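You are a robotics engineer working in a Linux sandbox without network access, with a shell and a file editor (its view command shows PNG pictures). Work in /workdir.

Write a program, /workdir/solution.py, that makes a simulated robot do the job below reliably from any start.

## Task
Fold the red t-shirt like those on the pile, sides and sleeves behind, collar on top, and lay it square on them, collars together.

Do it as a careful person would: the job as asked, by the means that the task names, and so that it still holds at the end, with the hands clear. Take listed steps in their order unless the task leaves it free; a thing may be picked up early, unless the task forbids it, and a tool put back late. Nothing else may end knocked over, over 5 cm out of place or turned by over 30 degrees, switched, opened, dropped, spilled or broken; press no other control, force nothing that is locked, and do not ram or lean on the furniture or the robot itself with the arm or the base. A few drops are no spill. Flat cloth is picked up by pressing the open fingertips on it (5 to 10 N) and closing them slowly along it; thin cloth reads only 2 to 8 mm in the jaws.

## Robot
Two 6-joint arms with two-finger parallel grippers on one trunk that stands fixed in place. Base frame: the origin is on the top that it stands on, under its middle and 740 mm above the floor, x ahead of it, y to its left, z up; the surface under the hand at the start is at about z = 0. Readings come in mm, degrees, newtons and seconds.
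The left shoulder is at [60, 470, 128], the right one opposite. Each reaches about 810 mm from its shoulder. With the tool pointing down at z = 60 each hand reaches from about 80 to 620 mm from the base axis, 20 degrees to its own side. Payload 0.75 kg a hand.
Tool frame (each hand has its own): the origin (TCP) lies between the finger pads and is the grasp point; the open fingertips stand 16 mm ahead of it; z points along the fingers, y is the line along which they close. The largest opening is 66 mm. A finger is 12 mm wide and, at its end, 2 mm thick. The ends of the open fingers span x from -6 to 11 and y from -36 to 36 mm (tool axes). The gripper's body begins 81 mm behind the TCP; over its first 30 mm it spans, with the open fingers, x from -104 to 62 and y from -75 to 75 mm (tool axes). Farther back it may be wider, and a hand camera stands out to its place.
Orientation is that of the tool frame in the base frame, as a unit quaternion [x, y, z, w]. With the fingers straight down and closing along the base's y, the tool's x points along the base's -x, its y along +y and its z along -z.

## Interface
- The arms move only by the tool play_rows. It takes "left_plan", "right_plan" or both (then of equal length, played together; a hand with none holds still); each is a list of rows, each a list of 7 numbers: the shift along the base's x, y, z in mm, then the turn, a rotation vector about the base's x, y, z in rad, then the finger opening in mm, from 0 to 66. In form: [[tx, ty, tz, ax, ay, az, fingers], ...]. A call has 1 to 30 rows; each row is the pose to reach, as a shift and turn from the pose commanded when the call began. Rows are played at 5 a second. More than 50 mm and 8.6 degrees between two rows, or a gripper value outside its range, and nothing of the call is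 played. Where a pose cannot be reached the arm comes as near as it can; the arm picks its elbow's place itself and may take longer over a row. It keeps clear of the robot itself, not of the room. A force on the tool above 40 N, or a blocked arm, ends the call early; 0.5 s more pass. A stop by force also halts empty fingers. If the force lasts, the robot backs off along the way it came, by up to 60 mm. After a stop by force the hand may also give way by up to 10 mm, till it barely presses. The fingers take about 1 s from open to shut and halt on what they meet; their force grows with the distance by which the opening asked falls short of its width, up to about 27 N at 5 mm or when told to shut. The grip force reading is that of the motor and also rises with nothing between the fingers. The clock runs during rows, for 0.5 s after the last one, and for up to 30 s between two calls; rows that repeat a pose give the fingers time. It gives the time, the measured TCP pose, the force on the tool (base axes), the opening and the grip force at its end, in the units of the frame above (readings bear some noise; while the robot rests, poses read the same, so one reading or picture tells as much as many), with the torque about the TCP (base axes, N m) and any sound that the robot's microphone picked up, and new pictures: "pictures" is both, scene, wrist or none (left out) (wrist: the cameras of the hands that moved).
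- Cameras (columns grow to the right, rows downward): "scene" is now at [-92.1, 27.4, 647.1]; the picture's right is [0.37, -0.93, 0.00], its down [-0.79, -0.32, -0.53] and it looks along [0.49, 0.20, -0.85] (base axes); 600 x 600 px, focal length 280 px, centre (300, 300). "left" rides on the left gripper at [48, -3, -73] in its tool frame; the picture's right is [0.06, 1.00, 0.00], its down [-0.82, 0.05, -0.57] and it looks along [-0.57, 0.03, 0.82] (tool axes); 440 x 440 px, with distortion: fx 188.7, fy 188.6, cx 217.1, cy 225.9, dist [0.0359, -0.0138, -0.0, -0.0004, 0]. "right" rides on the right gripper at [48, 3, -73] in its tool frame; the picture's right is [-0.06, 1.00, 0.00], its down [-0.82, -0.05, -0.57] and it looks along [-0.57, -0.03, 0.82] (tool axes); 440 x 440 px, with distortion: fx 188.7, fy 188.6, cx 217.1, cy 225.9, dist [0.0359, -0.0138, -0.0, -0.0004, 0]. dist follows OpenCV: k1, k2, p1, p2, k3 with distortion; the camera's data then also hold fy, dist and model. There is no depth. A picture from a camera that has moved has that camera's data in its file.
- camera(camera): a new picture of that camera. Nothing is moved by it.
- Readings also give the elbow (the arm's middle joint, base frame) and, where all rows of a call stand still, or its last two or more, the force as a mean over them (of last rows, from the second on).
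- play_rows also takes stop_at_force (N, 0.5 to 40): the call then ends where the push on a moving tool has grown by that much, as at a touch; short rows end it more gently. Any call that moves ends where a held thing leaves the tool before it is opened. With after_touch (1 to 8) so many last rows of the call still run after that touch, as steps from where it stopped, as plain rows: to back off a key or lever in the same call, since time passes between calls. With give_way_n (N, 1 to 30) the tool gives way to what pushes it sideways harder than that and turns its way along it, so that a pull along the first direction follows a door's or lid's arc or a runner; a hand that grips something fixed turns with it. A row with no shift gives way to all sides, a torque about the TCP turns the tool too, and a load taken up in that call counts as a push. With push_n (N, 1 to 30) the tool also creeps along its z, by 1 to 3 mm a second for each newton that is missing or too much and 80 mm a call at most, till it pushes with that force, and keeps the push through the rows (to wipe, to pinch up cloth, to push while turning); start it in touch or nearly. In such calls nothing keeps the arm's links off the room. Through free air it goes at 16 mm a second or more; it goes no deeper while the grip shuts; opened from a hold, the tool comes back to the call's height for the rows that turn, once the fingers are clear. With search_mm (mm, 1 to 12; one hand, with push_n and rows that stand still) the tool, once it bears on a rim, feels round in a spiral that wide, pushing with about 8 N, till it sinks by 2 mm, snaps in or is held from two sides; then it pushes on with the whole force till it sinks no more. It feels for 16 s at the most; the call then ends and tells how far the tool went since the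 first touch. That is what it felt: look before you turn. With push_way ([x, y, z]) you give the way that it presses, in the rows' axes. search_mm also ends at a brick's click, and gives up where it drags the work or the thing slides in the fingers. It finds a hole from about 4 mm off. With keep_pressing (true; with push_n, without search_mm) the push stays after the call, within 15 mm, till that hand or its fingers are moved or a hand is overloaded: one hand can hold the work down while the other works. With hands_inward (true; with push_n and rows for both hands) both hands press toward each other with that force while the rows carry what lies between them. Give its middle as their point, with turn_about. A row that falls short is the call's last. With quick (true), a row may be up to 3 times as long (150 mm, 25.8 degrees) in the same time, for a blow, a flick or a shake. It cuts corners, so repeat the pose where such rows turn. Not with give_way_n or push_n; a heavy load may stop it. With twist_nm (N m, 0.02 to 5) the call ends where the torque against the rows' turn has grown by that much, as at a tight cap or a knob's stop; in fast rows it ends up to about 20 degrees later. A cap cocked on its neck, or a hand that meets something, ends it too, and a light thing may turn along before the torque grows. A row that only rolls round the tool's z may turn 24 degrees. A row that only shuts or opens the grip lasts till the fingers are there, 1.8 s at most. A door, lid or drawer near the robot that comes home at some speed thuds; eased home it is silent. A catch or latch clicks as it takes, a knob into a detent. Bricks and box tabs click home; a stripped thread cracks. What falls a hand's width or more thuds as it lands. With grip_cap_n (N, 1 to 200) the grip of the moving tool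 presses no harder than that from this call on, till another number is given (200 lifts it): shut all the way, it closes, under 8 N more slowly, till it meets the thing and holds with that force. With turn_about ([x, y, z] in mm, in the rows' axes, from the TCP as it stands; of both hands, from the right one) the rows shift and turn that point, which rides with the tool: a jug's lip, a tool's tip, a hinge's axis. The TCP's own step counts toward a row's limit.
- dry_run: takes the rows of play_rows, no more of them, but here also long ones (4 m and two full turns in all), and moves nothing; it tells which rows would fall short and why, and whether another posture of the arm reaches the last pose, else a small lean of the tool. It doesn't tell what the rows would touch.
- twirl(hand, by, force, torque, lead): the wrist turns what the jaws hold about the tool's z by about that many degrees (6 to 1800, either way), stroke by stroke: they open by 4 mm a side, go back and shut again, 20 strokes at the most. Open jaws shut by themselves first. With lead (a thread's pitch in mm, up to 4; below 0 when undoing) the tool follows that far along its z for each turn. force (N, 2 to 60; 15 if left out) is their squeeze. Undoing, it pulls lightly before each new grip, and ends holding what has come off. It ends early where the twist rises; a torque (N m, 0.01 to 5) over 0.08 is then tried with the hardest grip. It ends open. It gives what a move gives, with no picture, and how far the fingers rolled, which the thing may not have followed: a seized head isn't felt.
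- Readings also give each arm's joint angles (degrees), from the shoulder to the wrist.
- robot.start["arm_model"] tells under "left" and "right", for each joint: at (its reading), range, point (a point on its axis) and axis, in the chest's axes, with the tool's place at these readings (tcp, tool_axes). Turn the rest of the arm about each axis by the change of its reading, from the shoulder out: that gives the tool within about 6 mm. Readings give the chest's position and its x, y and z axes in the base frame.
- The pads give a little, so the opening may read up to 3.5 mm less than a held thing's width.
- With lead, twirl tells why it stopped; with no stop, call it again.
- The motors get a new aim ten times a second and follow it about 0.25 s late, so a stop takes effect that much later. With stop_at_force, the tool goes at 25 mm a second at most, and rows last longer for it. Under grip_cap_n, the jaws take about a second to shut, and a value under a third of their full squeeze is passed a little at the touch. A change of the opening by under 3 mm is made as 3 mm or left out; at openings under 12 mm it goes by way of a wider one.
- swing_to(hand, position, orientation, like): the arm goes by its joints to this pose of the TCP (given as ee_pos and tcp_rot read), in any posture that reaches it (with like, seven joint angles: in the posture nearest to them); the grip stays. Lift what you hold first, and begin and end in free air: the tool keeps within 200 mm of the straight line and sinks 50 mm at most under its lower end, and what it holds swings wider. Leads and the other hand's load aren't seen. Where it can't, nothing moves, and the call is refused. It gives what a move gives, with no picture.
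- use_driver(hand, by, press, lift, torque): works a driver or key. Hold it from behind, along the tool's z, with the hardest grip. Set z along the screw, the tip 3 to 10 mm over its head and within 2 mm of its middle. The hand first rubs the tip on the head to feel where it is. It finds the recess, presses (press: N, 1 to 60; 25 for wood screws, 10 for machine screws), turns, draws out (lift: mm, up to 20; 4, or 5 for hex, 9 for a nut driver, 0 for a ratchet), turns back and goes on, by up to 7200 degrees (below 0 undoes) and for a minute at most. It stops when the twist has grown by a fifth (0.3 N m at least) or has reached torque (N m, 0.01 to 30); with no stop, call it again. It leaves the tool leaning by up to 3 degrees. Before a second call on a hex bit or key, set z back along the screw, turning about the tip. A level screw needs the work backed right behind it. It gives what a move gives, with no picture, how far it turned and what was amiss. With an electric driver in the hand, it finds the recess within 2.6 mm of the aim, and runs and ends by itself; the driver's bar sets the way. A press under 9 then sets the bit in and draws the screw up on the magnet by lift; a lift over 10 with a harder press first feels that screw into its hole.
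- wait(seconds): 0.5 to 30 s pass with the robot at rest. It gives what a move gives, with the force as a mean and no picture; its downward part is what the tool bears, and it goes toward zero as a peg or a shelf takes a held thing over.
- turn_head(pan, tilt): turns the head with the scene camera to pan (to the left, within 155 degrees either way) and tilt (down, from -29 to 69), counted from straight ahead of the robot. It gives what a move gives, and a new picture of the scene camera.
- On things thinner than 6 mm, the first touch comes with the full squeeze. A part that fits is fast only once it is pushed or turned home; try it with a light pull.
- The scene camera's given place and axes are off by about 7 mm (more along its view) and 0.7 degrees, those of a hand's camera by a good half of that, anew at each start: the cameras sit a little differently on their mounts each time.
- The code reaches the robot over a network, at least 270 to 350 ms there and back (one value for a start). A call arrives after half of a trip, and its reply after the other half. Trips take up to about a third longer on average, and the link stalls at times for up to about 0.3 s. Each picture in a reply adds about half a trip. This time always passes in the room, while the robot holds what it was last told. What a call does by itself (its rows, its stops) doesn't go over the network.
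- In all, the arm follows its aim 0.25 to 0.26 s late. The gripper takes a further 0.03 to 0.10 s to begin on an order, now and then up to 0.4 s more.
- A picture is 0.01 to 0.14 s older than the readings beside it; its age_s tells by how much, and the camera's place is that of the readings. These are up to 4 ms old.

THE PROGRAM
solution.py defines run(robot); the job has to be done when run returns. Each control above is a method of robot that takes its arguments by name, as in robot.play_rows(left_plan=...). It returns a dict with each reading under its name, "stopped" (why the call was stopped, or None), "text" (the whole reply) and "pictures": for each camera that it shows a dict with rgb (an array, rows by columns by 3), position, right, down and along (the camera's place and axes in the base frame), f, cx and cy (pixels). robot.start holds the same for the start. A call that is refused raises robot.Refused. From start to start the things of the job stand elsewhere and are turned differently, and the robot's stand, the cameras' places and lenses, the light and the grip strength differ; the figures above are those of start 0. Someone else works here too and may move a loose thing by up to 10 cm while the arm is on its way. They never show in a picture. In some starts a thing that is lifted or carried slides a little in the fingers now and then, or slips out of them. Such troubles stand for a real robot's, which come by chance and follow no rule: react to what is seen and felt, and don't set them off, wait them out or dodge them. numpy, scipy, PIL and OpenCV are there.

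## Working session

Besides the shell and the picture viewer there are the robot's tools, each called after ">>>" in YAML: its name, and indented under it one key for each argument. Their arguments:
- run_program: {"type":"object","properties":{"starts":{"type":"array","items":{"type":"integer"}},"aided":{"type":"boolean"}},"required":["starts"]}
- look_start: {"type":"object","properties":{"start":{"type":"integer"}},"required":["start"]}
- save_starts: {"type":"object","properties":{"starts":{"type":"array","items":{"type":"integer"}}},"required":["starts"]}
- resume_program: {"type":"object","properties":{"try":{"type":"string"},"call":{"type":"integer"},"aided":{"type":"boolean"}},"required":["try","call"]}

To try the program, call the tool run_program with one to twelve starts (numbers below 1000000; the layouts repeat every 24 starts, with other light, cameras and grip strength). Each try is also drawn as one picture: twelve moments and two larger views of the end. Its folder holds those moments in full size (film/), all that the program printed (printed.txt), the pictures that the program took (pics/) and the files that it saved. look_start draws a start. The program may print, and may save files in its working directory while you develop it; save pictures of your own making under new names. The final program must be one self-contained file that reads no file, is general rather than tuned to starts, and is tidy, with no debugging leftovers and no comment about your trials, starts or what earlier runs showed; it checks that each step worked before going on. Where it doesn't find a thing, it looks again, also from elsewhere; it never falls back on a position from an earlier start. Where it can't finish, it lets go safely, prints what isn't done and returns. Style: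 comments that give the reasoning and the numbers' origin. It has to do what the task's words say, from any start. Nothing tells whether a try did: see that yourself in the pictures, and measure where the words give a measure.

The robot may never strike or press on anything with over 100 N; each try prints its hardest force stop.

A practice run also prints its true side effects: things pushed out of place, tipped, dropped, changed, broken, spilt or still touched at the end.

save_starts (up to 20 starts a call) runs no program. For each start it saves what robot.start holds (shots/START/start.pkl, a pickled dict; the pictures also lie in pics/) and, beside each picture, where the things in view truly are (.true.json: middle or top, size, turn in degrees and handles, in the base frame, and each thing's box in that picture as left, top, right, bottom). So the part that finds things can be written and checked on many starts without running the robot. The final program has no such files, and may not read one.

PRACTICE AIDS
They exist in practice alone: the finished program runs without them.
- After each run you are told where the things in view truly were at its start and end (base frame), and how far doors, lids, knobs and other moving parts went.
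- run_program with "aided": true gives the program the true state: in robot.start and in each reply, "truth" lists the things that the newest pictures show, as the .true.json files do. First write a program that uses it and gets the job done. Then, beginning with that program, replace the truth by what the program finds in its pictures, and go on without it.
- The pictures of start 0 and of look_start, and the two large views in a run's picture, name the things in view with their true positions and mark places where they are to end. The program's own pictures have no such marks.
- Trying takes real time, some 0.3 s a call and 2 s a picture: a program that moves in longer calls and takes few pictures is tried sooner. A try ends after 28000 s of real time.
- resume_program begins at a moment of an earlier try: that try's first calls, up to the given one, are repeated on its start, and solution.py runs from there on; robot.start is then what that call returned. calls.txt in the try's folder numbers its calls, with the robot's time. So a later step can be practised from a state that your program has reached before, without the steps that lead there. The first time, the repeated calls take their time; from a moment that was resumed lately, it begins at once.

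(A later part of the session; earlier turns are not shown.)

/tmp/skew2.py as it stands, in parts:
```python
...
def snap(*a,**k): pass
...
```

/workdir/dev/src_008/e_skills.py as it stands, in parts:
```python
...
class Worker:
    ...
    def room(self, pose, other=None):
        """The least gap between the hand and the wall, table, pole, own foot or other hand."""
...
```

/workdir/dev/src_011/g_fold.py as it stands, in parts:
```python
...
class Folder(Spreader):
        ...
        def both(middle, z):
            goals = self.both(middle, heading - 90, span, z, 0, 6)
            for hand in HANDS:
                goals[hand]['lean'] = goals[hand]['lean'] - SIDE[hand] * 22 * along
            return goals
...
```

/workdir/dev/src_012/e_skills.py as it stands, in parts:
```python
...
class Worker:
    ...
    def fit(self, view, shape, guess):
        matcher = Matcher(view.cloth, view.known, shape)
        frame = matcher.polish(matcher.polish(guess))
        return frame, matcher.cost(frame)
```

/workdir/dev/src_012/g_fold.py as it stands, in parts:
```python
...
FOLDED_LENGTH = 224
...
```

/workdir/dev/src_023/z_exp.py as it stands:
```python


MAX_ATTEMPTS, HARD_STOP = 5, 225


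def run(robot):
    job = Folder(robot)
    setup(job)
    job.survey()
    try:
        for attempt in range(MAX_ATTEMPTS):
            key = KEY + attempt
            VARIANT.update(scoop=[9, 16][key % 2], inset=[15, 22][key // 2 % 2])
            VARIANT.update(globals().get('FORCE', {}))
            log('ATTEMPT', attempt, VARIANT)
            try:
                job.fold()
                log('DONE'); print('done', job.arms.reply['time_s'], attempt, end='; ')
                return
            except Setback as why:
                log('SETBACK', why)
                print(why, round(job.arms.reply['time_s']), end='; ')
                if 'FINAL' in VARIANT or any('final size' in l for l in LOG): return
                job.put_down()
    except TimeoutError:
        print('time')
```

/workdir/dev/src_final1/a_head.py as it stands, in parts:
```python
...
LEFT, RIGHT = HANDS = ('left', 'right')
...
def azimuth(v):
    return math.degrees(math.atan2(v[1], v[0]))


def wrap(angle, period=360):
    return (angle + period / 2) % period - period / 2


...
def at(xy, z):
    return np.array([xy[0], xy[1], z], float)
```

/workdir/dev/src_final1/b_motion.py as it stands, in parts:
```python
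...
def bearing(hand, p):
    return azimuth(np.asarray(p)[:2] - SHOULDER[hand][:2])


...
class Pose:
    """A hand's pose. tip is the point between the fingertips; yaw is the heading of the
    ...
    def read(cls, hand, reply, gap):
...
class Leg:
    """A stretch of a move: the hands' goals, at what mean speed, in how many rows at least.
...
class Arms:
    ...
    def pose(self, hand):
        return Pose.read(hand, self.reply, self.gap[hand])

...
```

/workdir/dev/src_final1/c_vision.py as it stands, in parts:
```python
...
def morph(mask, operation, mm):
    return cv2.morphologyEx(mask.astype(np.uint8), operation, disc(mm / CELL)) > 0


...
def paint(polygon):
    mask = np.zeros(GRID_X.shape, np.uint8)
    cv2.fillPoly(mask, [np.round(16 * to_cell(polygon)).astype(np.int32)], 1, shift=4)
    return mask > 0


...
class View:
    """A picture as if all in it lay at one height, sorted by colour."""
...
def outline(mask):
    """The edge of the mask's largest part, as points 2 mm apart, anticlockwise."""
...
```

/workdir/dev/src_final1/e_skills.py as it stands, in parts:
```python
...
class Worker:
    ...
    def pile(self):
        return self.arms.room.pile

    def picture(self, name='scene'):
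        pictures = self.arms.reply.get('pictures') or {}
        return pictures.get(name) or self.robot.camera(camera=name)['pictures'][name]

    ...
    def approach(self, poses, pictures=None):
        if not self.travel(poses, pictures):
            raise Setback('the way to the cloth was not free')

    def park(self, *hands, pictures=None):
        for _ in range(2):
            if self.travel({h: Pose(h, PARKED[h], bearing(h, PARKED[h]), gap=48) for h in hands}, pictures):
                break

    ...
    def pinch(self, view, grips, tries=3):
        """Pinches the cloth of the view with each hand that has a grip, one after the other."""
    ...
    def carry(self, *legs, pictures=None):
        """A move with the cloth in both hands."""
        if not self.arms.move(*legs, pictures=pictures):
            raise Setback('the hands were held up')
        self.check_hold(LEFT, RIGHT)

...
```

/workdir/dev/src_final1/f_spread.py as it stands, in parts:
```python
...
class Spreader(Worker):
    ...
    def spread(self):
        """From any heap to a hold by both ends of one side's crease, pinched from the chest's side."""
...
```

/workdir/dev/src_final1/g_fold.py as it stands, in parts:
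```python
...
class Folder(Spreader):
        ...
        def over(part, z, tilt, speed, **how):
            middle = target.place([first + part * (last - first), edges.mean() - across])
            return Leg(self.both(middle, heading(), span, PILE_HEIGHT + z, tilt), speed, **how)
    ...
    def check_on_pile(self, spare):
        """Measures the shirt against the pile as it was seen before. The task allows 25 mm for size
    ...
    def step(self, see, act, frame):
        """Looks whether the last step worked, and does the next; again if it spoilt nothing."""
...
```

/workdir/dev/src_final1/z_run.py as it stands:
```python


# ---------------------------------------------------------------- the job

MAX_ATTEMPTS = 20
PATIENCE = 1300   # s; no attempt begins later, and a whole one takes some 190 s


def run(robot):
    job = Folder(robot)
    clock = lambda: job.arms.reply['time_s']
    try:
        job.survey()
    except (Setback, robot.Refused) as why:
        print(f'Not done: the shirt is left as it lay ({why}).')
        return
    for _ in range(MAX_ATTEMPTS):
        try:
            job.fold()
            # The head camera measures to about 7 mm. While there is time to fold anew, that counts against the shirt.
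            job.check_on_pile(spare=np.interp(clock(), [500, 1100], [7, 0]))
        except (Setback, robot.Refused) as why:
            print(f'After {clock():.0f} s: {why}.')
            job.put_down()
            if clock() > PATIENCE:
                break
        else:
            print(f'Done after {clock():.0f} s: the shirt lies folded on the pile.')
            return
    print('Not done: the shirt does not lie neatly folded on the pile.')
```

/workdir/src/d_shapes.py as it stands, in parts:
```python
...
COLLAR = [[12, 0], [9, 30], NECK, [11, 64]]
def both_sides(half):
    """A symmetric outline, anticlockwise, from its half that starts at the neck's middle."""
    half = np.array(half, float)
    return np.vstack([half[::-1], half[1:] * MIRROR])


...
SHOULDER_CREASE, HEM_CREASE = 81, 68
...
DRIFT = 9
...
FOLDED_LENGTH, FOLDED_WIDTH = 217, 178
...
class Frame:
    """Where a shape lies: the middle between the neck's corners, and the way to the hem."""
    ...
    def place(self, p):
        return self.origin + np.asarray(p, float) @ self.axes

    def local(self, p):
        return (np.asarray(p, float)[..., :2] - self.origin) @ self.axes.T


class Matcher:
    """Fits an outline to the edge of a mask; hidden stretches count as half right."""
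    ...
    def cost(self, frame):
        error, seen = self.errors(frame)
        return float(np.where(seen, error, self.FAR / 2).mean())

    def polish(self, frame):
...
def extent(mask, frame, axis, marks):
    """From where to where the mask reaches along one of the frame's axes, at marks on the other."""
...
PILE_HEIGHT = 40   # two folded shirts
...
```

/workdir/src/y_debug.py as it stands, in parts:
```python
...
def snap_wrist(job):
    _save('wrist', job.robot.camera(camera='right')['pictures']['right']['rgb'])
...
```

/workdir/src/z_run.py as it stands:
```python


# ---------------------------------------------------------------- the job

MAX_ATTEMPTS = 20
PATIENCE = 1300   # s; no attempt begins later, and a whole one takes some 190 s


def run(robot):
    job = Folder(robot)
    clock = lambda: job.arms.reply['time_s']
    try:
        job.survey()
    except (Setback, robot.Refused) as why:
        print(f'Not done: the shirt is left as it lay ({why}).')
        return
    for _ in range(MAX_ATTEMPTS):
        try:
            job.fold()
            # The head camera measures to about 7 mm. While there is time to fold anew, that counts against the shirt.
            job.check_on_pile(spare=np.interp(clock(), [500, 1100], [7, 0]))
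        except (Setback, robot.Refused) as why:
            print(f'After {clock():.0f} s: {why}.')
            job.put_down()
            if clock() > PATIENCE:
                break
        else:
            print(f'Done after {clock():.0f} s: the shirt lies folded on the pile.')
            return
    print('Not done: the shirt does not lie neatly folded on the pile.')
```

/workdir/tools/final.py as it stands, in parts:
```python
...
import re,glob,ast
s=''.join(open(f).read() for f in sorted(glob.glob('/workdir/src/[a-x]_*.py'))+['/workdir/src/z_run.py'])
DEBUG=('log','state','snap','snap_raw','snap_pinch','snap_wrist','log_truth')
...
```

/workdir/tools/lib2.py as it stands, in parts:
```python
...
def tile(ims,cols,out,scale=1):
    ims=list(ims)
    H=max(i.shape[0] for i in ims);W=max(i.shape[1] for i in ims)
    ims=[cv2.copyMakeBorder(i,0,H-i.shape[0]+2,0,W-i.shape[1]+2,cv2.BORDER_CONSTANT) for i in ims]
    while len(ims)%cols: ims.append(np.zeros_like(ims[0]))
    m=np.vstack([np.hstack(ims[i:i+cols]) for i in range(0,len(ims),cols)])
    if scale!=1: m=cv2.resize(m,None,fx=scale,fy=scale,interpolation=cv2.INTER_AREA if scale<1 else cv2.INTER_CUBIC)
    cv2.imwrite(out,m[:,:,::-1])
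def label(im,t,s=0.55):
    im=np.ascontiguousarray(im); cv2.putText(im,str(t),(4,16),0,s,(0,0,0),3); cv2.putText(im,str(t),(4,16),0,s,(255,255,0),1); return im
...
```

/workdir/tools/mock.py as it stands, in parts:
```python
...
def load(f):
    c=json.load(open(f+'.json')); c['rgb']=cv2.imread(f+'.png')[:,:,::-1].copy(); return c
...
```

View /workdir/out/a.png

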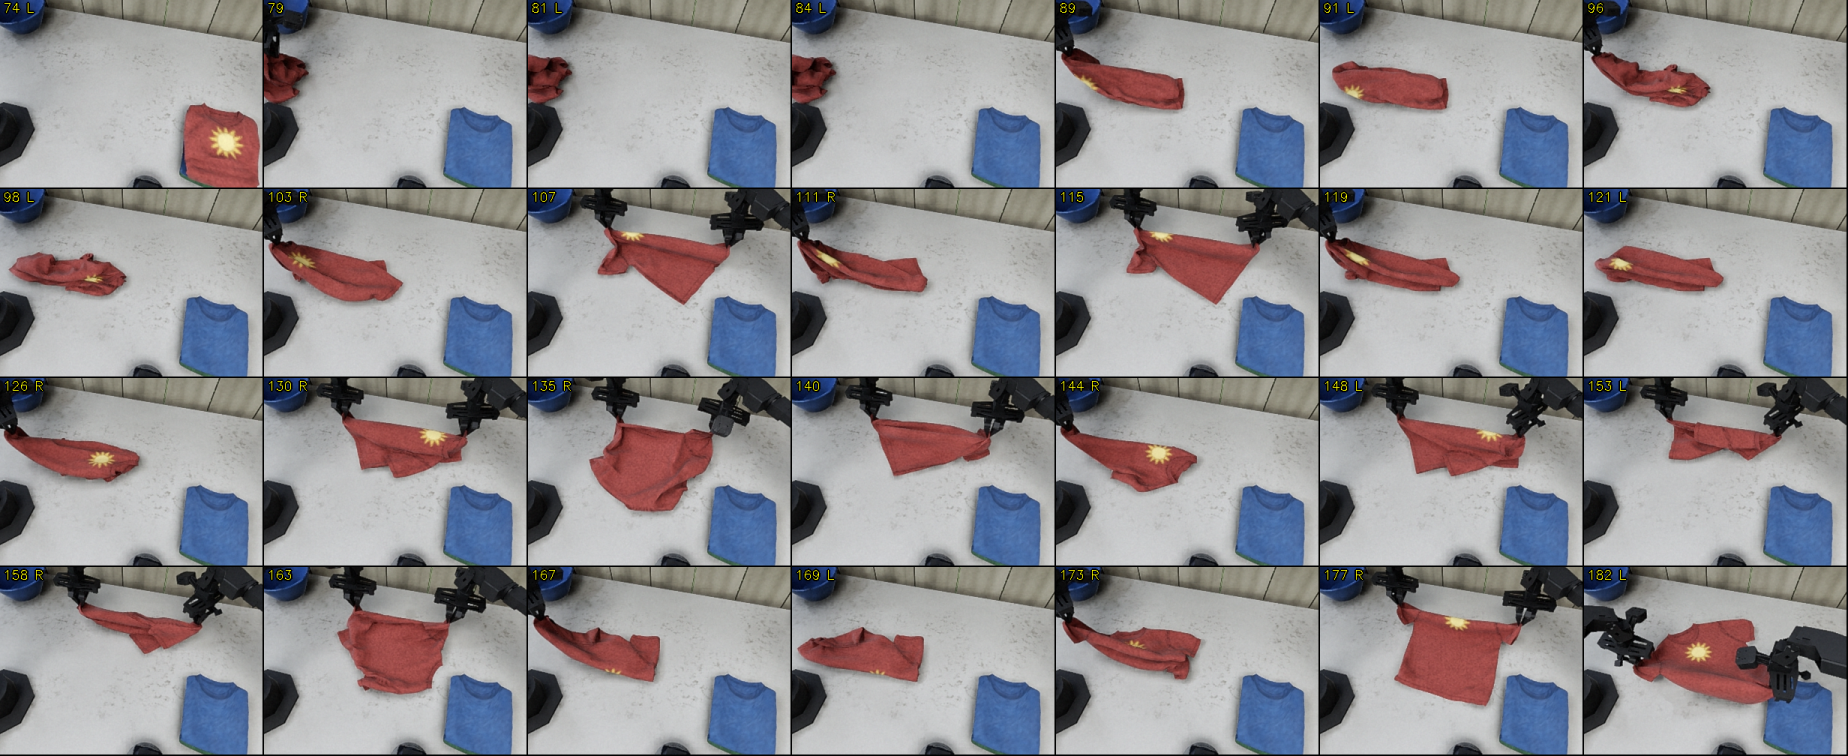

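```bash
cd /workdir && cat > /tmp/restarts.py <<'E'
exec(open('/workdir/tools/clean_ds.py').read())
A=pickle.load(open('/tmp/A.pkl','rb')); ims=[]
pairs=[(a,b) for a,b in zip(A,A[1:]) if a['d']==b['d']]
lo,hi=map(int,sys.argv[1:3])
for a,b in pairs[lo:hi]:
    F=sorted(glob.glob(a['d']+'/pics/*.png')); row=[]
    for i,f in enumerate(F):
        n=int(os.path.basename(f)[:3])
        if a['final']<n<=b['top'] and 'scene' in f:
            nxt=''
            for g in F[i+1:]:
                if 'scene' in g: break
                nxt+=os.path.basename(g)[4].upper()
            if nxt: row.append(label(load(f)['rgb'][200:470,110:500],'%s %d %s'%(b['name'],n,nxt),0.9))
    ims+=(row+[0*row[0]]*9)[:9]
tile(ims,9,'/workdir/out/a.png',0.53)
E
python3 /tmp/restarts.py 1 15
```

```text
(no output)
```

View /workdir/out/a.png

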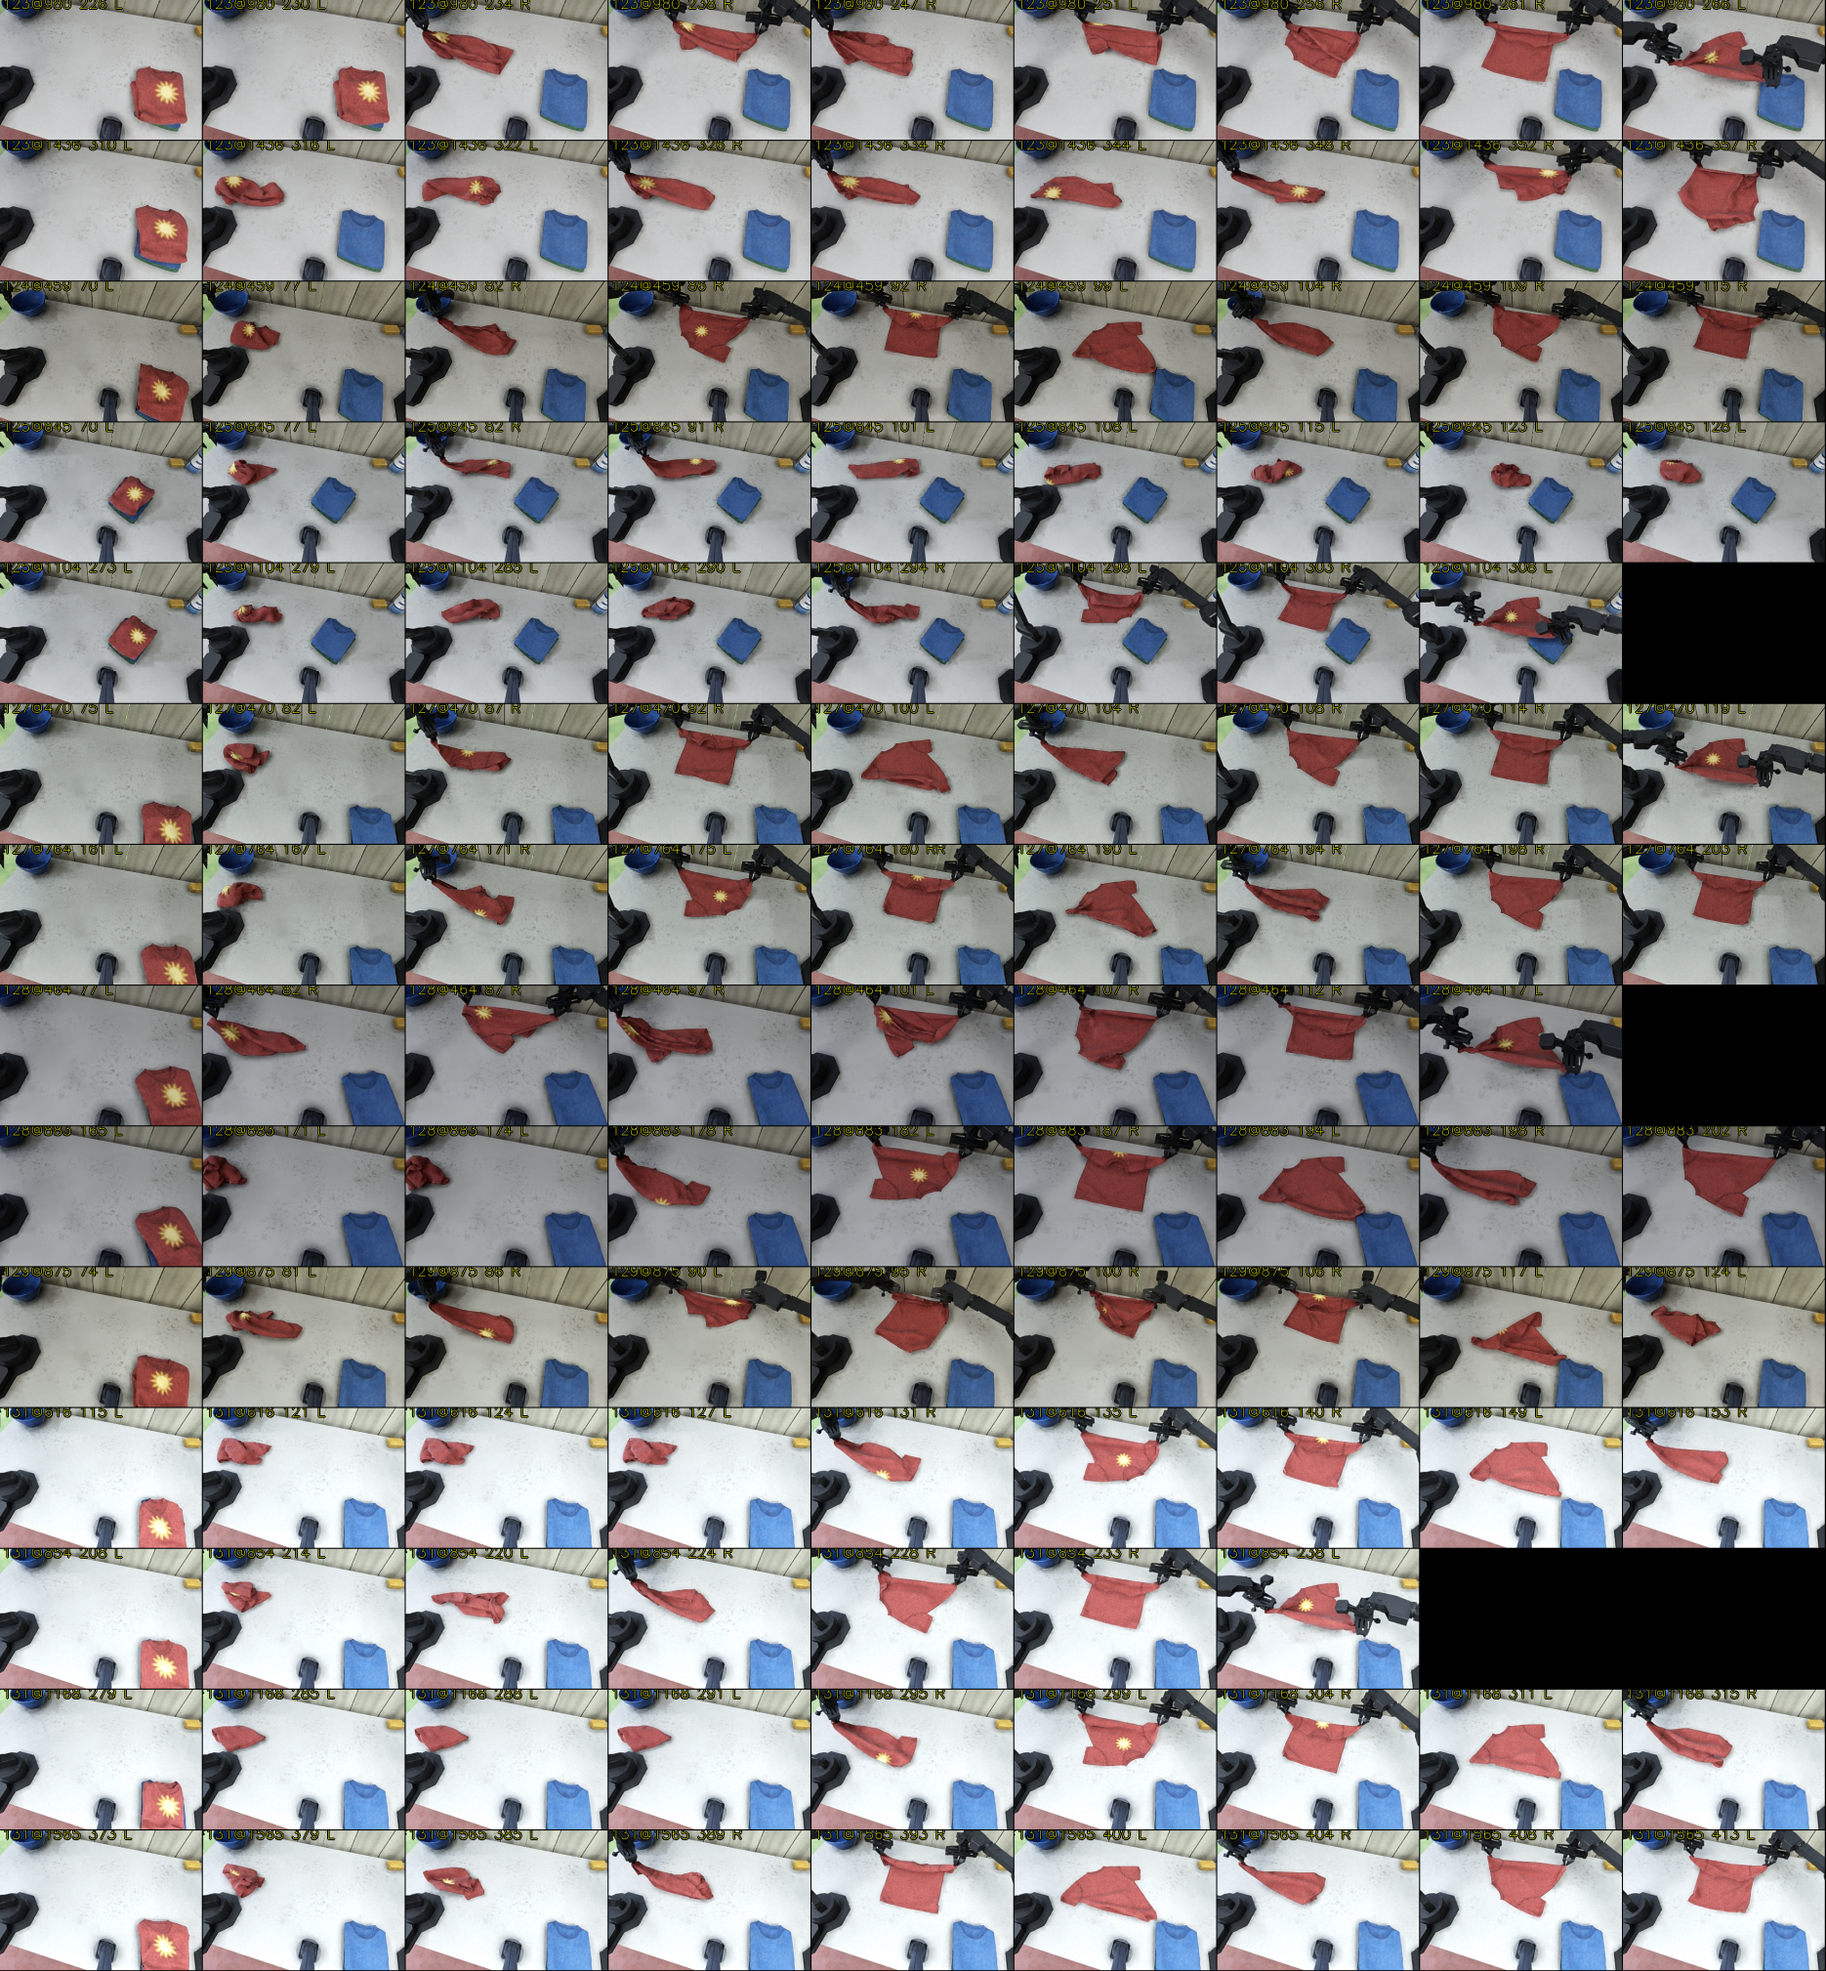

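```bash
cd /workdir && sed -n 1,14p src/g_fold.py; sed -n 78,118p src/g_fold.py; sed -n 186,312p src/g_fold.py
```

```text
# ---------------------------------------------------------------- folding

MARKS = np.array([70, 150, 230, 310, 390])   # where the width is measured, down from the neck
CREASES = np.interp(MARKS, [28, LENGTH], [SHOULDER_CREASE, HEM_CREASE])
FIRST_CREASE = np.interp(MARKS, [28, LENGTH], [SHOULDER_CREASE - DRIFT, HEM_CREASE])
ON_PILE = PILE_HEIGHT + 18   # the height of the folded shirt's edge there
PILE_EDGES = np.array([[-2, -93], [219, 93]])   # the outermost cloth of a shirt that lies square on the pile
BITE = 30   # how much of the hem, or of the half fold, is taken in the jaws


class Folder(Spreader):
    def see(self, shape, guess, height, max_error, what):
        view, frame = self.see(OPEN_SIDE, guess, 3, 5.8, 'the first side')
        # The shoulder spreads when the shirt is turned over, so there it had better be narrow than wide.
        too_narrow = extent(view.cloth, frame, 1, MARKS)[:, 0] + FIRST_CREASE
        if too_narrow[:2].min() < -17 or np.abs(too_narrow).max() > 29:
            # A tilted hand gathers more cloth on one side, and will do so again.
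            for hand, error in zip(HANDS, too_narrow[[0, -1]]):
                self.crease_error[hand] = np.clip(self.crease_error[hand] + error / 2, -10, 10)
            raise Setback('the first side is folded askew')
        return view, frame

    def fold_second_side(self, view, frame):
        """Turns the far side over by its sleeve and its hem."""
        holds = {RIGHT: [419, 139], LEFT: [118, 226]}
        self.pinch(view, {h: Grip(frame.place(p), frame.angle + 90, 90, frame.angle - 90, slack=50)
                          for h, p in holds.items()})
        outward = frame.axes[1]
        # The pinches draw the shirt 13 mm their way, and the sleeve's bend rolls in further.
        creases = {LEFT: SHOULDER_CREASE + DRIFT + V('sleeve_more', 28), RIGHT: HEM_CREASE + V('hem_more', 2)}
        legs = []
        for part in (0.15, 0.35, 0.5, 0.65, 0.85, 1):
            goals = {}
            for hand, (down, out) in holds.items():
                pose = self.arms.pose(hand)
                gathered = 6 + 14 * abs(way(pose.yaw + 90) @ outward)
                arm = out - creases[hand] - gathered
                across = creases[hand] + arm * math.cos(math.pi * part) + gathered * (1 - part) ** 2
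                z = 0.8 * arm * math.sin(math.pi * part) + (18 if hand == RIGHT else 28) * min(1, 2 * part)
                goals[hand] = to(self.aim(hand, frame.place([down, across]), z),
                                 lean=(1 - part) * pose.lean + part * 35 * outward)
            legs.append(Leg(goals, 160))
        self.carry(*legs[:-1])
        self.carry(legs[-1])
        state(self, 'flap', LEFT, RIGHT)
        self.let_go(LEFT, RIGHT)
        return Frame(frame.origin + 13 * outward, frame.angle)

    def see_strip(self, guess):
        view, frame = self.see(STRIP, guess, 8, 6.5, 'the second side')
        too_wide = np.diff(extent(view.cloth, frame, 1, MARKS))[:, 0] - 2 * CREASES
        if too_wide[:3].max() > 26 or too_wide.max() > 36 or too_wide[:3].min() < -28:
            raise Setback('the sides are not folded to the width of the pile')

    def see_package(self, guess):
        return self.see(FOLDED, guess, 15, 7, 'the half fold')

    def put_on_pile(self, view, frame):
        """Lifted by its fold and laid down toward the robot, the shirt turns over. If it lands
        off the pile's middle, it is lifted again before the hands let go."""
        ends = extent(view.cloth, frame, 0, [-53, 53]).mean(0)
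        edges = extent(view.cloth, frame, 1, [60, 110, 160])
        down, sides = self.far_end(view, frame)
        target = self.pile
        heading = lambda: wrap(target.angle + 180) + 90
        # A flap that the jaws miss would sag and open the side. So they go well onto the upper half,
        # and their far tips go lower by the 8 mm of the pressed shirt, to scoop up all plies.
        self.pinch(view, self.end_grips(frame, down, sides, V('inset', 19), gap=44, thick=24, least=ALL_PLIES,
                                        heading=heading(), scoop=V('scoop', 11)), tries=2)
        span, across, hang = self.span() + 4, sides.mean(), down - ends[0]
        # The collar lands a little too far and is drawn flat, till the middles match.
        last = down - ends.mean() + FOLDED_LENGTH / 2 + V('further', 9)
        first = last - hang - V('drag', 6)
        here = lambda back, z: Leg(self.both(frame.place([down - back, across]), frame.angle + 90, span, z), 150)

        def over(part, z, tilt, speed, **how):
            middle = target.place([first + part * (last - first), edges.mean() - across])
            return Leg(self.both(middle, heading(), span, PILE_HEIGHT + z, tilt), speed, **how)
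        arc = [(0, hang + 35, 0, 60), (0, hang + 5, 0, 60), (0.3, 0.82 * hang, 10, 110), (0.62, 0.56 * hang, 25, 130),
               (0.85, 0.34 * hang, 35, 130), (0.96, 38, 35, 100), (1, 18, 35, 60)]
        self.carry(here(15, 70), here(90, hang + 20), here(90, hang + 105), over(0, hang + 65, 0, 150, taut=True, ease=True),
                   over(*arc[0]), pictures='scene')
        state(self, 'lifted', LEFT, RIGHT)
        snap_raw('lifted', self.picture())
        pile = self.pile_now(3.5)
        log('pile now', self.pile.local(pile.origin).round(), round(wrap(pile.angle - self.pile.angle)))
        if dist(pile.origin, self.pile.origin) > 20:   # someone has moved it meanwhile
            target = self.arms.room.pile = pile
        for tries_left in (2, 1, 0):
            self.carry(over(*arc[0], taut=True), *(over(*point) for point in arc[1:-2]))
            self.carry(*(over(*point) for point in arc[-2:]), pictures='scene')
            state(self, 'placed %.0f %.0f' % (hang, last), LEFT, RIGHT)
            miss = self.landing_miss(np.ptp(ends), np.ptp(edges[0]))
            if not tries_left or np.abs(miss).max() < V('relay', 11):
                break
            self.carry(*(over(*point) for point in arc[-2::-1]))
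            # The hanging end misses three times as far sideways as the hands do.
            collar, fold = target.place([-miss, [FOLDED_LENGTH - miss[0], -miss[1] / 3]])
            target = Frame(collar, azimuth(fold - collar))
        log('leans', [self.arms.pose(h).lean.round() for h in HANDS], round(hands_gap({h: self.arms.pose(h) for h in HANDS})))
        self.let_go(LEFT, RIGHT)

    def landing_miss(self, length, width):
        """How far down and across the collar's end has landed from where it centres the shirt on the
        pile. The left arm may hide the left edge; turned over, the shirt is longer and wider."""
        view = self.look(ON_PILE)
        snap('held', view, self.pile.place(FOLDED), around=self.pile.place([108, 0]))
        points = self.pile.local(GRID[morph(view.cloth, cv2.MORPH_OPEN, 6)])
        if not len(points):
            return np.zeros(2)
        top = points[:, 0].min()
        across = points[points[:, 0] < top + 70, 1]
        middle = across.max() - max(np.ptp(across), width + 12) / 2
        # The shoulders slope, so that end had better lie a little far than short.
        miss = np.array([top + (length + 14) / 2 + 3, middle]) - PILE_EDGES.mean(0)
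        log('miss', miss.round(), 'half', round(length), round(width), 'top', round(top), across.min().round(), across.max().round())
        return np.clip(miss, -30, 30)

    def check_on_pile(self, spare):
        """Measures the shirt against the pile as it was seen before. The task allows 25 mm for size
        and edges and 15 mm for what sticks out; spare is kept back for the doubt in the measure."""
        state(self, 'end'); log_truth(self)
        view, frame = self.see(FOLDED, self.pile, ON_PILE, 7.5, 'the shirt on the pile')
        edge = self.pile.local(outline(view.cloth))
        top = edge[:, 0].min()
        off = np.array([edge.min(0), edge.max(0)]) - PILE_EDGES
        # What sticks out leaves a hollow beside it, about three quarters as deep.
        hull = cv2.convexHull(edge.astype(np.float32))
        hollow = max(cv2.pointPolygonTest(hull, tuple(map(float, p)), True) for p in edge[edge[:, 0] > top + 25])
        shoulders = edge[edge[:, 0] < top + 70, 1]
        middle = (shoulders.min() + shoulders.max()) / 2
        matcher = Matcher(view.cloth, view.known, both_sides(COLLAR))
        collar = min((matcher.polish(Frame(self.pile.place([top, middle + aside]), self.pile.angle + turn))
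                      for aside in (-24, -8, 8, 24) for turn in (-6, 6)), key=matcher.cost)
        aside = self.pile.local(collar.place(COLLAR[0]))[1] - middle
        log('final size', np.diff(off, axis=0).ravel().round(), 'turn', round(wrap(frame.angle - self.pile.angle)), 'off', off.round().T.tolist(), 'hollow', round(hollow), 'collar', round(aside), round(matcher.cost(collar), 1))
        snap('final', view, self.pile.place(FOLDED), around=self.pile.place([108, 0]))
        snap_wrist(self)
        # The pile may have been moved meanwhile. Its side alone shows as a band of up to 15 mm.
        uncovered = morph(view.blue, cv2.MORPH_OPEN, 15 + 25) & morph(view.cloth, cv2.MORPH_DILATE, 30)
        faults = {
            'the shirt does not lie square on the pile': np.abs(off).max() > 25 - spare,
            'the shirt is not the size of the others': np.abs(off[1] - off[0]).max() > 25 - spare / 2,
            'something sticks out of the folded shirt': hollow > 12 - spare / 2,
            'the shirt does not cover the pile': uncovered.any(),
            'the chest is not on top': not shows_print(view, frame),
            'the collar does not lie open in the middle': matcher.cost(collar) > 2.5 or abs(aside) > 25 - 0.7 * spare}
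        print(f'On the pile: edges off by {np.abs(off).max():.0f} mm, size by {np.abs(off[1] - off[0]).max():.0f} mm, '
              f'collar by {abs(aside):.0f} mm; sides straight within {hollow:.0f} mm.')
        if any(faults.values()):
            raise Setback(', and '.join(fault for fault, found in faults.items() if found))

    def step(self, see, act, frame):
        """Looks whether the last step worked, and does the next; again if it spoilt nothing."""
        for tries_left in (2, 1, 0):
            view, frame = see(frame)
            try:
                frame = act(view, frame)
                self.stand_back()
                return frame
            except Setback:
                log('SETBACK in step', sys.exc_info()[1])
                if not tries_left:
                    raise
                self.put_down()

    def fold(self):
        self.spread()
        frame = self.lay_first_side()
        self.stand_back()
        frame = self.step(self.see_first_side, self.fold_second_side, frame)
        for _ in range(2):
            frame = self.step(self.see_strip, self.turn_strip, frame)
            if self.hem_in_reach(self.see_strip(frame)[1], 0):
                break
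        frame = self.step(self.see_strip, self.fold_in_half, frame)
        self.step(self.see_package, self.put_on_pile, frame)
```

```bash
cd /workdir && python3 - <<'E'
def sub(f,a,b):
    p='src/'+f; s=open(p).read(); assert s.count(a)==1,(f,a,s.count(a)); open(p,'w').write(s.replace(a,b))
g='g_fold.py'
sub(g,"""BITE = 30   # how much of the hem, or of the half fold, is taken in the jaws


class Folder(Spreader):
""","""BITE = 30   # how much of the hem, or of the half fold, is taken in the jaws
RIGHT_OF_PILE = np.array([[-60, 0], [280, 0], [280, 190], [-60, 190]])


def find_collar(view, pile, top, middle):
    \"\"\"The frame of the collar near that place on the pile, and the error of its fit.\"\"\"
    matcher = Matcher(view.cloth, view.known, both_sides(COLLAR))
    collar = min((matcher.polish(Frame(pile.place([top, middle + aside]), pile.angle + turn))
                  for aside in (-24, -8, 8, 24) for turn in (-6, 6)), key=matcher.cost)
    return collar, matcher.cost(collar)


def deepest_hollow(edge, where):
    \"\"\"What sticks out of an outline leaves a hollow beside it, about three quarters as deep.\"\"\"
    hull = cv2.convexHull(edge.astype(np.float32))
    return max((cv2.pointPolygonTest(hull, tuple(map(float, p)), True) for p in edge[where]), default=0)


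class Folder(Spreader):
    def __init__(self, robot):
        super().__init__(robot)
        # What has gone wrong in a fold partly comes back in the next, and is allowed for.
        self.narrower = 0
        # Down, across and turn. Stretched to the pile, the left arm ends too near, which turns the shirt.
        self.landing_error = np.array([0, 0, V('turn', 2.5)])

""")
sub(g,"""        holds = {RIGHT: [419, 139], LEFT: [118, 226]}
        self.pinch(""","""        holds = {RIGHT: [419, 139], LEFT: [118, 226]}
        # The first side's shoulder rolls in to 62 mm. Where it differs, the second side makes up for part
        # of that; for all of it, the collar would leave the middle.
        wider = 0.4 * (extent(view.cloth, frame, 1, [60, 350])[:, 0] + [62, HEM_CREASE]) - self.narrower
        self.pinch(""")
sub(g,"""        creases = {LEFT: SHOULDER_CREASE + DRIFT + V('sleeve_more', 28), RIGHT: HEM_CREASE + V('hem_more', 2)}
""","""        creases = dict(zip(HANDS, wider + [SHOULDER_CREASE + DRIFT + V('sleeve_more', 21), HEM_CREASE - V('hem_less', 3)]))
        log('creases', creases)
""")
sub(g,"""        off the pile's middle, it is lifted again before the hands let go.""","""        off the pile's middle or askew, it is lifted again before the hands let go.""")
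sub(g,"""        target = self.pile
        heading = lambda: wrap(target.angle + 180) + 90
""","""        heading = lambda: wrap(self.pile.angle + 180) + 90
""")
sub(g,"""            middle = target.place([first + part * (last - first), edges.mean() - across])
            return Leg(self.both(middle, heading(), span, PILE_HEIGHT + z, tilt), speed, **how)
""","""            # The hanging end misses three times as far sideways as the hands do.
            error = self.landing_error * [1, 1 - 2 * part / 3, 1]
            middle = self.pile.place([first + part * (last - first), edges.mean() - across] - error[:2])
            return Leg(self.both(middle, heading() - error[2], span, PILE_HEIGHT + z, tilt), speed, **how)
""")
sub(g,"target = self.arms.room.pile = pile","self.arms.room.pile = pile")
sub(g,"""            if not tries_left or np.abs(miss).max() < V('relay', 11):
                break
            self.carry(*(over(*point) for point in arc[-2::-1]))
            # The hanging end misses three times as far sideways as the hands do.
            collar, fold = target.place([-miss, [FOLDED_LENGTH - miss[0], -miss[1] / 3]])
            target = Frame(collar, azimuth(fold - collar))
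""","""            good = (np.abs(miss) < [11, 11, 7]).all()
            if tries_left and not good:
                self.carry(*(over(*point) for point in arc[-2::-1]))
            # A turned hold also drags the collar aside, and turns it by a third more than it is turned itself.
            self.landing_error += [miss[0], miss[1] + 0.5 * miss[2], 0.75 * miss[2]]
            if good:
                break
        self.landing_error *= [0.6, 0.6, 0.8]   # the share that comes from the arms and not from this fold
""")
sub(g,"""        pile. The left arm may hide the left edge; turned over, the shirt is longer and wider.\"\"\"""",
"""        pile, and how much it is turned. The left arm may hide the left edge; turned over, the shirt
        is longer and wider.\"\"\"""")
sub(g,"return np.zeros(2)\n        top","return np.zeros(3)\n        top")
sub(g,"""        log('miss', miss.round(), 'half', round(length), round(width), 'top', round(top), across.min().round(), across.max().round())
        return np.clip(miss, -30, 30)
""","""        collar, error = find_collar(view, self.pile, top, middle)
        log('miss', miss.round(), 'turn', round(wrap(collar.angle - self.pile.angle)), round(error, 1), 'half', round(length), round(width), 'with', self.landing_error.round(1))
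        return np.clip([*miss, wrap(collar.angle - self.pile.angle) * (error < 5)], [-30, -30, -16], [30, 30, 16])

    def look_down_on_right(self, colour):
        \"\"\"The head camera looks at the pile from its left and misses what hangs down on its right.
        Gives the outline of the cloth there, as the right hand's camera sees it from straight above.\"\"\"
        tip = at(self.pile.place([FOLDED_LENGTH / 2, 57]), 210)   # the camera is 48 mm farther right
        yaw = bearing(RIGHT, tip) + wrap(self.pile.angle - 90 - bearing(RIGHT, tip))
        self.approach({RIGHT: Pose(RIGHT, tip, yaw, gap=66)}, 'wrist')
        view = View(self.picture(RIGHT), PILE_HEIGHT, self.table)
        edge = self.pile.local(outline(morph(getattr(view, colour), cv2.MORPH_OPEN, 6) & paint(self.pile.place(RIGHT_OF_PILE))))
        snap('side' + colour, view, self.pile.place(edge) if len(edge) else None, around=self.pile.place([108, 60]))
        self.park(RIGHT)
        return edge

    def pile_edge(self):
        \"\"\"The line of the bare pile's right edge in that view. The hand's camera errs by some
        degrees, but alike in the same pose.\"\"\"
        edge = self.look_down_on_right('blue')
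        side = edge[(edge[:, 0] > 45) & (edge[:, 0] < 180) & (edge[:, 1] > 45)]
        return np.polyfit(*side.T, 1) if len(side) > 30 else [0, FOLDED_WIDTH / 2]
""")
sub(g,"def check_on_pile(self, spare):","def check_on_pile(self, pile_edge, spare):")
sub(g,"""        # What sticks out leaves a hollow beside it, about three quarters as deep.
        hull = cv2.convexHull(edge.astype(np.float32))
        hollow = max(cv2.pointPolygonTest(hull, tuple(map(float, p)), True) for p in edge[edge[:, 0] > top + 25])
        shoulders""","""        hollow = deepest_hollow(edge, edge[:, 0] > top + 25)
        right = self.look_down_on_right('cloth')
        log('right side', 'head', off[1, 1].round(), round(hollow), 'line', np.round(pile_edge, 2), *([(right[:, 1] - np.polyval(pile_edge, right[:, 0])).max().round(), round(deepest_hollow(right, right[:, 1] > 70))] if len(right) else []))
        if len(right):
            off[1, 1] = max(off[1, 1], (right[:, 1] - np.polyval(pile_edge, right[:, 0])).max() - V('bulge', 4))
            hollow = max(hollow, deepest_hollow(right, right[:, 1] > 70))
        # A fold's error in width grows by a third as it is turned over; a third of it comes back in the next.
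        self.narrower = np.clip(self.narrower + (off[1, 1] - off[0, 1]) / 4, -10, 10)
        shoulders""")
sub(g,"""        matcher = Matcher(view.cloth, view.known, both_sides(COLLAR))
        collar = min((matcher.polish(Frame(self.pile.place([top, middle + aside]), self.pile.angle + turn))
                      for aside in (-24, -8, 8, 24) for turn in (-6, 6)), key=matcher.cost)
        aside = self.pile.local(collar.place(COLLAR[0]))[1] - middle
        log('final size', np.diff(off, axis=0).ravel().round(), 'turn', round(wrap(frame.angle - self.pile.angle)), 'off', off.round().T.tolist(), 'hollow', round(hollow), 'collar', round(aside), round(matcher.cost(collar), 1))
""","""        collar, collar_error = find_collar(view, self.pile, top, middle)
        aside, turn = self.pile.local(collar.place(COLLAR[0]))[1] - middle, wrap(collar.angle - self.pile.angle)
        log('final size', np.diff(off, axis=0).ravel().round(), 'turn', round(turn), 'off', off.round().T.tolist(), 'hollow', round(hollow), 'collar', round(aside), round(collar_error, 1))
""")
sub(g,"        snap_wrist(self)\n","")
sub(g,"np.abs(off).max() > 25 - spare,","np.abs(off).max() > 25 - spare or abs(turn) > 12 - spare / 3,")
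sub(g,"matcher.cost(collar) > 2.5 or","collar_error > 2.5 or")
sub(g,"""f'collar by {abs(aside):.0f} mm; sides straight within {hollow:.0f} mm.')""","""f'collar by {abs(aside):.0f} mm and {abs(turn):.0f} degrees; sides straight within {hollow:.0f} mm.')""")
sub(g,"""    def fold(self):
        self.spread()""","""    def fold(self):
        \"\"\"From any heap to the pile; gives the line of the pile's right edge for the check.\"\"\"
        self.spread()""")
sub(g,"""        self.step(self.see_package, self.put_on_pile, frame)""","""        pile_edge = self.pile_edge()
        self.step(self.see_package, self.put_on_pile, frame)
        return pile_edge""")
E
sed -n 1,200p src/z_exp.py
```

```text
MAX_ATTEMPTS, HARD_STOP = 5, 262


def run(robot):
    job = Folder(robot)
    setup(job)
    job.survey()
    try:
        for attempt in range(MAX_ATTEMPTS):
            key = KEY + attempt
            VARIANT.update(relay=[6, 10][key % 2])
            VARIANT.update(globals().get('FORCE', {}))
            log('ATTEMPT', attempt, VARIANT)
            try:
                job.fold()
                job.check_on_pile(7)
                log('DONE'); print('done', job.arms.reply['time_s'], attempt, end='; ')
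                return
            except Setback as why:
                log('SETBACK', why)
                print(why, round(job.arms.reply['time_s']), end='; ')
                if 'FINAL' in VARIANT or any('see the shirt on the pile' in l for l in LOG): return
                job.put_down()
    except TimeoutError:
        print('time')
```

```bash
cd /workdir && python3 - <<'E'
def sub(f,a,b):
    p=f; s=open(p).read(); assert s.count(a)==1,(f,a,s.count(a)); open(p,'w').write(s.replace(a,b))
sub('src/z_exp.py',"""                job.fold()
                job.check_on_pile(7)""","""                job.check_on_pile(job.fold(), 7)""")
sub('src/z_exp.py',"            VARIANT.update(relay=[6, 10][key % 2])\n","")
sub('src/z_exp.py',"5, 262","5, 250")
sub('src/z_run.py',"            job.fold()\n","            pile_edge = job.fold()\n")
sub('src/z_run.py',"job.check_on_pile(spare=","job.check_on_pile(pile_edge, spare=")
E
tools/build.sh z_exp.py && SLOT=0 python3 tools/mock.py 670 255 -141 -9 2>&1 | tail -32 | cut -c1-220; python3 tools/mockall.py 4 13 7 5 2 2>&1 | cut -c1-200
```

```text
built
 98.2 #37 seen real 7
 98.2 #37 see the second side [ 74. 136.] -15 from [ 78. 137.] -16 0.7 [[-81.0, -77.0, -74.0, -71.0, -67.0], [80.0, 77.0, 74.0, 72.0, 69.0]] [[10.0, 12.0, 8.0], [434.0, 436.0, 433.0]]
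 98.2 #37 seen real 8
100.9 #38 pinch left [496.  73.] closing -15 yaw 75 [ -4. -13.] guess [0. 0.] shift [4. 0.]
104.0 #39 pinched real 8 l [498.  73.  17.] F[0 0 0] w5.0/0
104.0 #40 pinch right [469. -26.] closing -15 yaw 75 [ 7. 27.] guess [0. 0.] shift [ 2. -2.]
107.1 #41 pinched real 9 r [470. -27.  17.] F[0 0 0] w5.0/0
113.1 #43 halved real 9 l [151. 171.  26.] F[0 0 0] w5.0/0 r [122.  66.  26.] F[0 0 0] w5.0/0
113.1 #43 leans [(75, [-3.0, -33.0]), (75, [-6.0, 18.0])] 38
121.1 #48 see the half fold [ 72. 136.] -16 from [ 84. 133.] -15 1.4 [[-87.0, -84.0, nan, nan, nan], [85.0, 86.0, nan, nan, nan]] [[11.0, 13.0, 10.0], [214.0, 215.0, 212.0]]
121.1 #48 seen real 10
123.8 #49 pinch left [288. 142.] closing -16 yaw -106 [-20. -31.] guess [1. 0.] shift [9. 8.]
126.9 #50 pinched real 10 l [291. 145.  23.] F[0 0 0] w5.0/0
129.9 #52 pinch left [282. 139.] closing -16 yaw -106 [-24. -32.] guess [6. 5.] shift [8. 7.]
133.0 #53 pinched real 10 l [283. 140.  23.] F[0 0 0] w5.0/0
133.0 #54 pinch right [252.  17.] closing -16 yaw 68 [-5. 16.] guess [0. 1.] shift [ 6. -3.]
136.1 #55 pinched real 11 r [255.  15.  23.] F[0 0 0] w5.0/0
139.1 #57 pinch right [248.  23.] closing -16 yaw 68 [-7. 20.] guess [ 2. -1.] shift [ 6. -3.]
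142.2 #58 pinched real 11 r [251.  22.  23.] F[0 0 0] w5.0/0
148.3 #59 lifted real 11 l [368. -94. 255.] F[0 0 0] w5.0/0 r [ 342. -218.  255.] F[0 0 0] w5.0/0
148.3 #59 pile now [0. 0.] 0
153.7 #61 placed 180 192 real 11 l [184. -65.  58.] F[0 0 0] w5.0/0 r [ 159. -188.   58.] F[0 0 0] w5.0/0
153.7 #61 miss [7. 2.] turn -2 0.5 half 210 174 with [0.  0.  2.5]
153.7 #61 leans [array([ 28., -35.]), array([40., 20.])] 40
158.1 #63 end real 12
158.1 #63 see the shirt on the pile [ 358. -166.] 168 from [ 361. -158.] 171 0.6 [[-88.0, -87.0, nan, nan, nan], [88.0, 87.0, nan, nan, nan]] [[6.0, 12.0, 8.0], [213.0, 216.0, 213.0]]
158.1 #63 seen real 12
162.3 #65 right side head 2.0 2 line [-2.000e-02  8.811e+01] 4.0 3
162.3 #65 final size [-4. -5.] turn -3 off [[4.0, -0.0], [7.0, 2.0]] hollow 3 collar 1 0.5
162.3 #65 SETBACK the chest is not on top

cpu 11.78138518333435
== 4 570 [79.0, -213.0] -7.0
113.9 #43 leans [(67, [-22.0, -33.0]), (55, [10.0, -3.0])] 21
154.3 #61 leans [array([ -7., -16.]), array([35., -2.])] 26
== 13 520 [63, -195] -18.0
 58.6 #20    !! right room (9, 5, {'left': [141.0, 294.0, 26.0], 'right': [213.0, -86.0, 26.0]})
111.9 #43 leans [(61, [-19.0, -35.0]), (55, [4.0, 4.0])] 22
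152.3 #61 leans [array([ -7., -14.]), array([34., -9.])] 23
== 7 620 [30, -244] 4.0
113.7 #43 leans [(-90, [10.0, -32.0]), (90, [28.0, 24.0])] 25
153.3 #61 leans [array([-24., -22.]), array([35.,  1.])] 45
== 5 620 [240, -82] -23.0
114.5 #43 leans [(66, [16.0, -21.0]), (72, [25.0, 19.0])] 30
154.7 #61 leans [array([ 22., -25.]), array([33.,  6.])] 30
== 2 570 [176.0, -184.0] 26.0
114.5 #43 leans [(61, [-11.0, -37.0]), (55, [0.0, 11.0])] 30
155.5 #61 leans [array([ 12., -26.]), array([29., 10.])] 24
```

```bash
cd /workdir && python3 - <<'E'
p='src/g_fold.py'; s=open(p).read()
s=s.replace("deepest_hollow(right, right[:, 1] > 70)","deepest_hollow(right, (right > [top + 25, 70]).all(1))"); open(p,'w').write(s)
E
tools/build.sh z_exp.py; grep -h "TRUTH.*red" runs/02[234]_*/log.txt | python3 -c "
import sys,json
for l in sys.stdin:
    t=json.loads(l[l.index('{'):]); print({k:t[k] for k in t if k in('size','top_z','centre','open','yaw')})
" ; grep -h "TRUTH" runs/024_start98/log.txt | cut -c1-700
```

```text
built
{'centre': [163.0, -186.0, 54.0], 'top_z': 75.0}
{'centre': [170.0, -145.0, 57.0], 'top_z': 86.0}
{'centre': [71.0, -208.0, 52.0], 'top_z': 73.0}
{'centre': [125.0, -204.0, 55.0], 'top_z': 78.0}
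{'centre': [60.0, -206.0, 54.0], 'top_z': 82.0}
{'centre': [170.0, -149.0, 56.0], 'top_z': 79.0}
{'centre': [47.0, -187.0, 56.0], 'top_z': 80.0}
{'centre': [87.0, -177.0, 56.0], 'top_z': 78.0}
{'centre': [89.0, -217.0, 55.0], 'top_z': 76.0}
{'centre': [61.0, -225.0, 60.0], 'top_z': 85.0}
{'centre': [165.0, -153.0, 54.0], 'top_z': 79.0}
{'centre': [181.0, -130.0, 56.0], 'top_z': 83.0}
{'centre': [134.0, -190.0, 55.0], 'top_z': 76.0}
{'centre': [50.0, -220.0, 57.0], 'top_z': 82.0}
{'centre': [63.0, -231.0, 51.0], 'top_z': 81.0}
{'centre': [178.0, -185.0, 54.0], 'top_z': 77.0}
{'centre': [96.0, -179.0, 55.0], 'top_z': 81.0}
{'centre': [227.0, -90.0, 55.0], 'top_z': 78.0}
{'centre': [49.0, -180.0, 55.0], 'top_z': 78.0}
{'centre': [78.0, -209.0, 55.0], 'top_z': 76.0}
{'centre': [226.0, -72.0, 60.0], 'top_z': 85.0}
{'centre': [75.0, -184.0, 59.0], 'top_z': 87.0}
{'centre': [54.0, -208.0, 54.0], 'top_z': 78.0}
{'centre': [126.0, -199.0, 55.0], 'top_z': 82.0}
{'centre': [91.0, -180.0, 57.0], 'top_z': 80.0}
{'centre': [162.0, -182.0, 56.0], 'top_z': 82.0}
187.0 #57 TRUTH {"name": "red t-shirt", "centre": [162.0, -182.0, 56.0], "corners": [[303.0, -205.0, 53.0], [223.0, -60.0, 53.0], [43.0, -152.0, 63.0], [120.0, -292.0, 59.0]], "top_z": 82.0, "own_corners": [[217.0, -115.0, 47.0], [252.0, -175.0, 43.0], [202.0, -108.0, 63.0], [179.0, -184.0, 49.0]], "lies_open": 0.27, "neck": [259.0, -116.0, 43.0]}
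187.0 #57 TRUTH {"name": "folded blue t-shirt", "centre": [176.0, -184.0, 31.0], "size": [189.0, 229.0, 21.0], "yaw": -64.0, "tilt": 0, "foot_top_z": [21.0, 42.0]}
187.0 #57 TRUTH {"name": "folded green t-shirt", "centre": [178.0, -194.0, 10.0], "size": [189.0, 229.0, 21.0], "yaw": -67.0, "tilt": 0, "foot_top_z": [-2.0, 22.0]}
```

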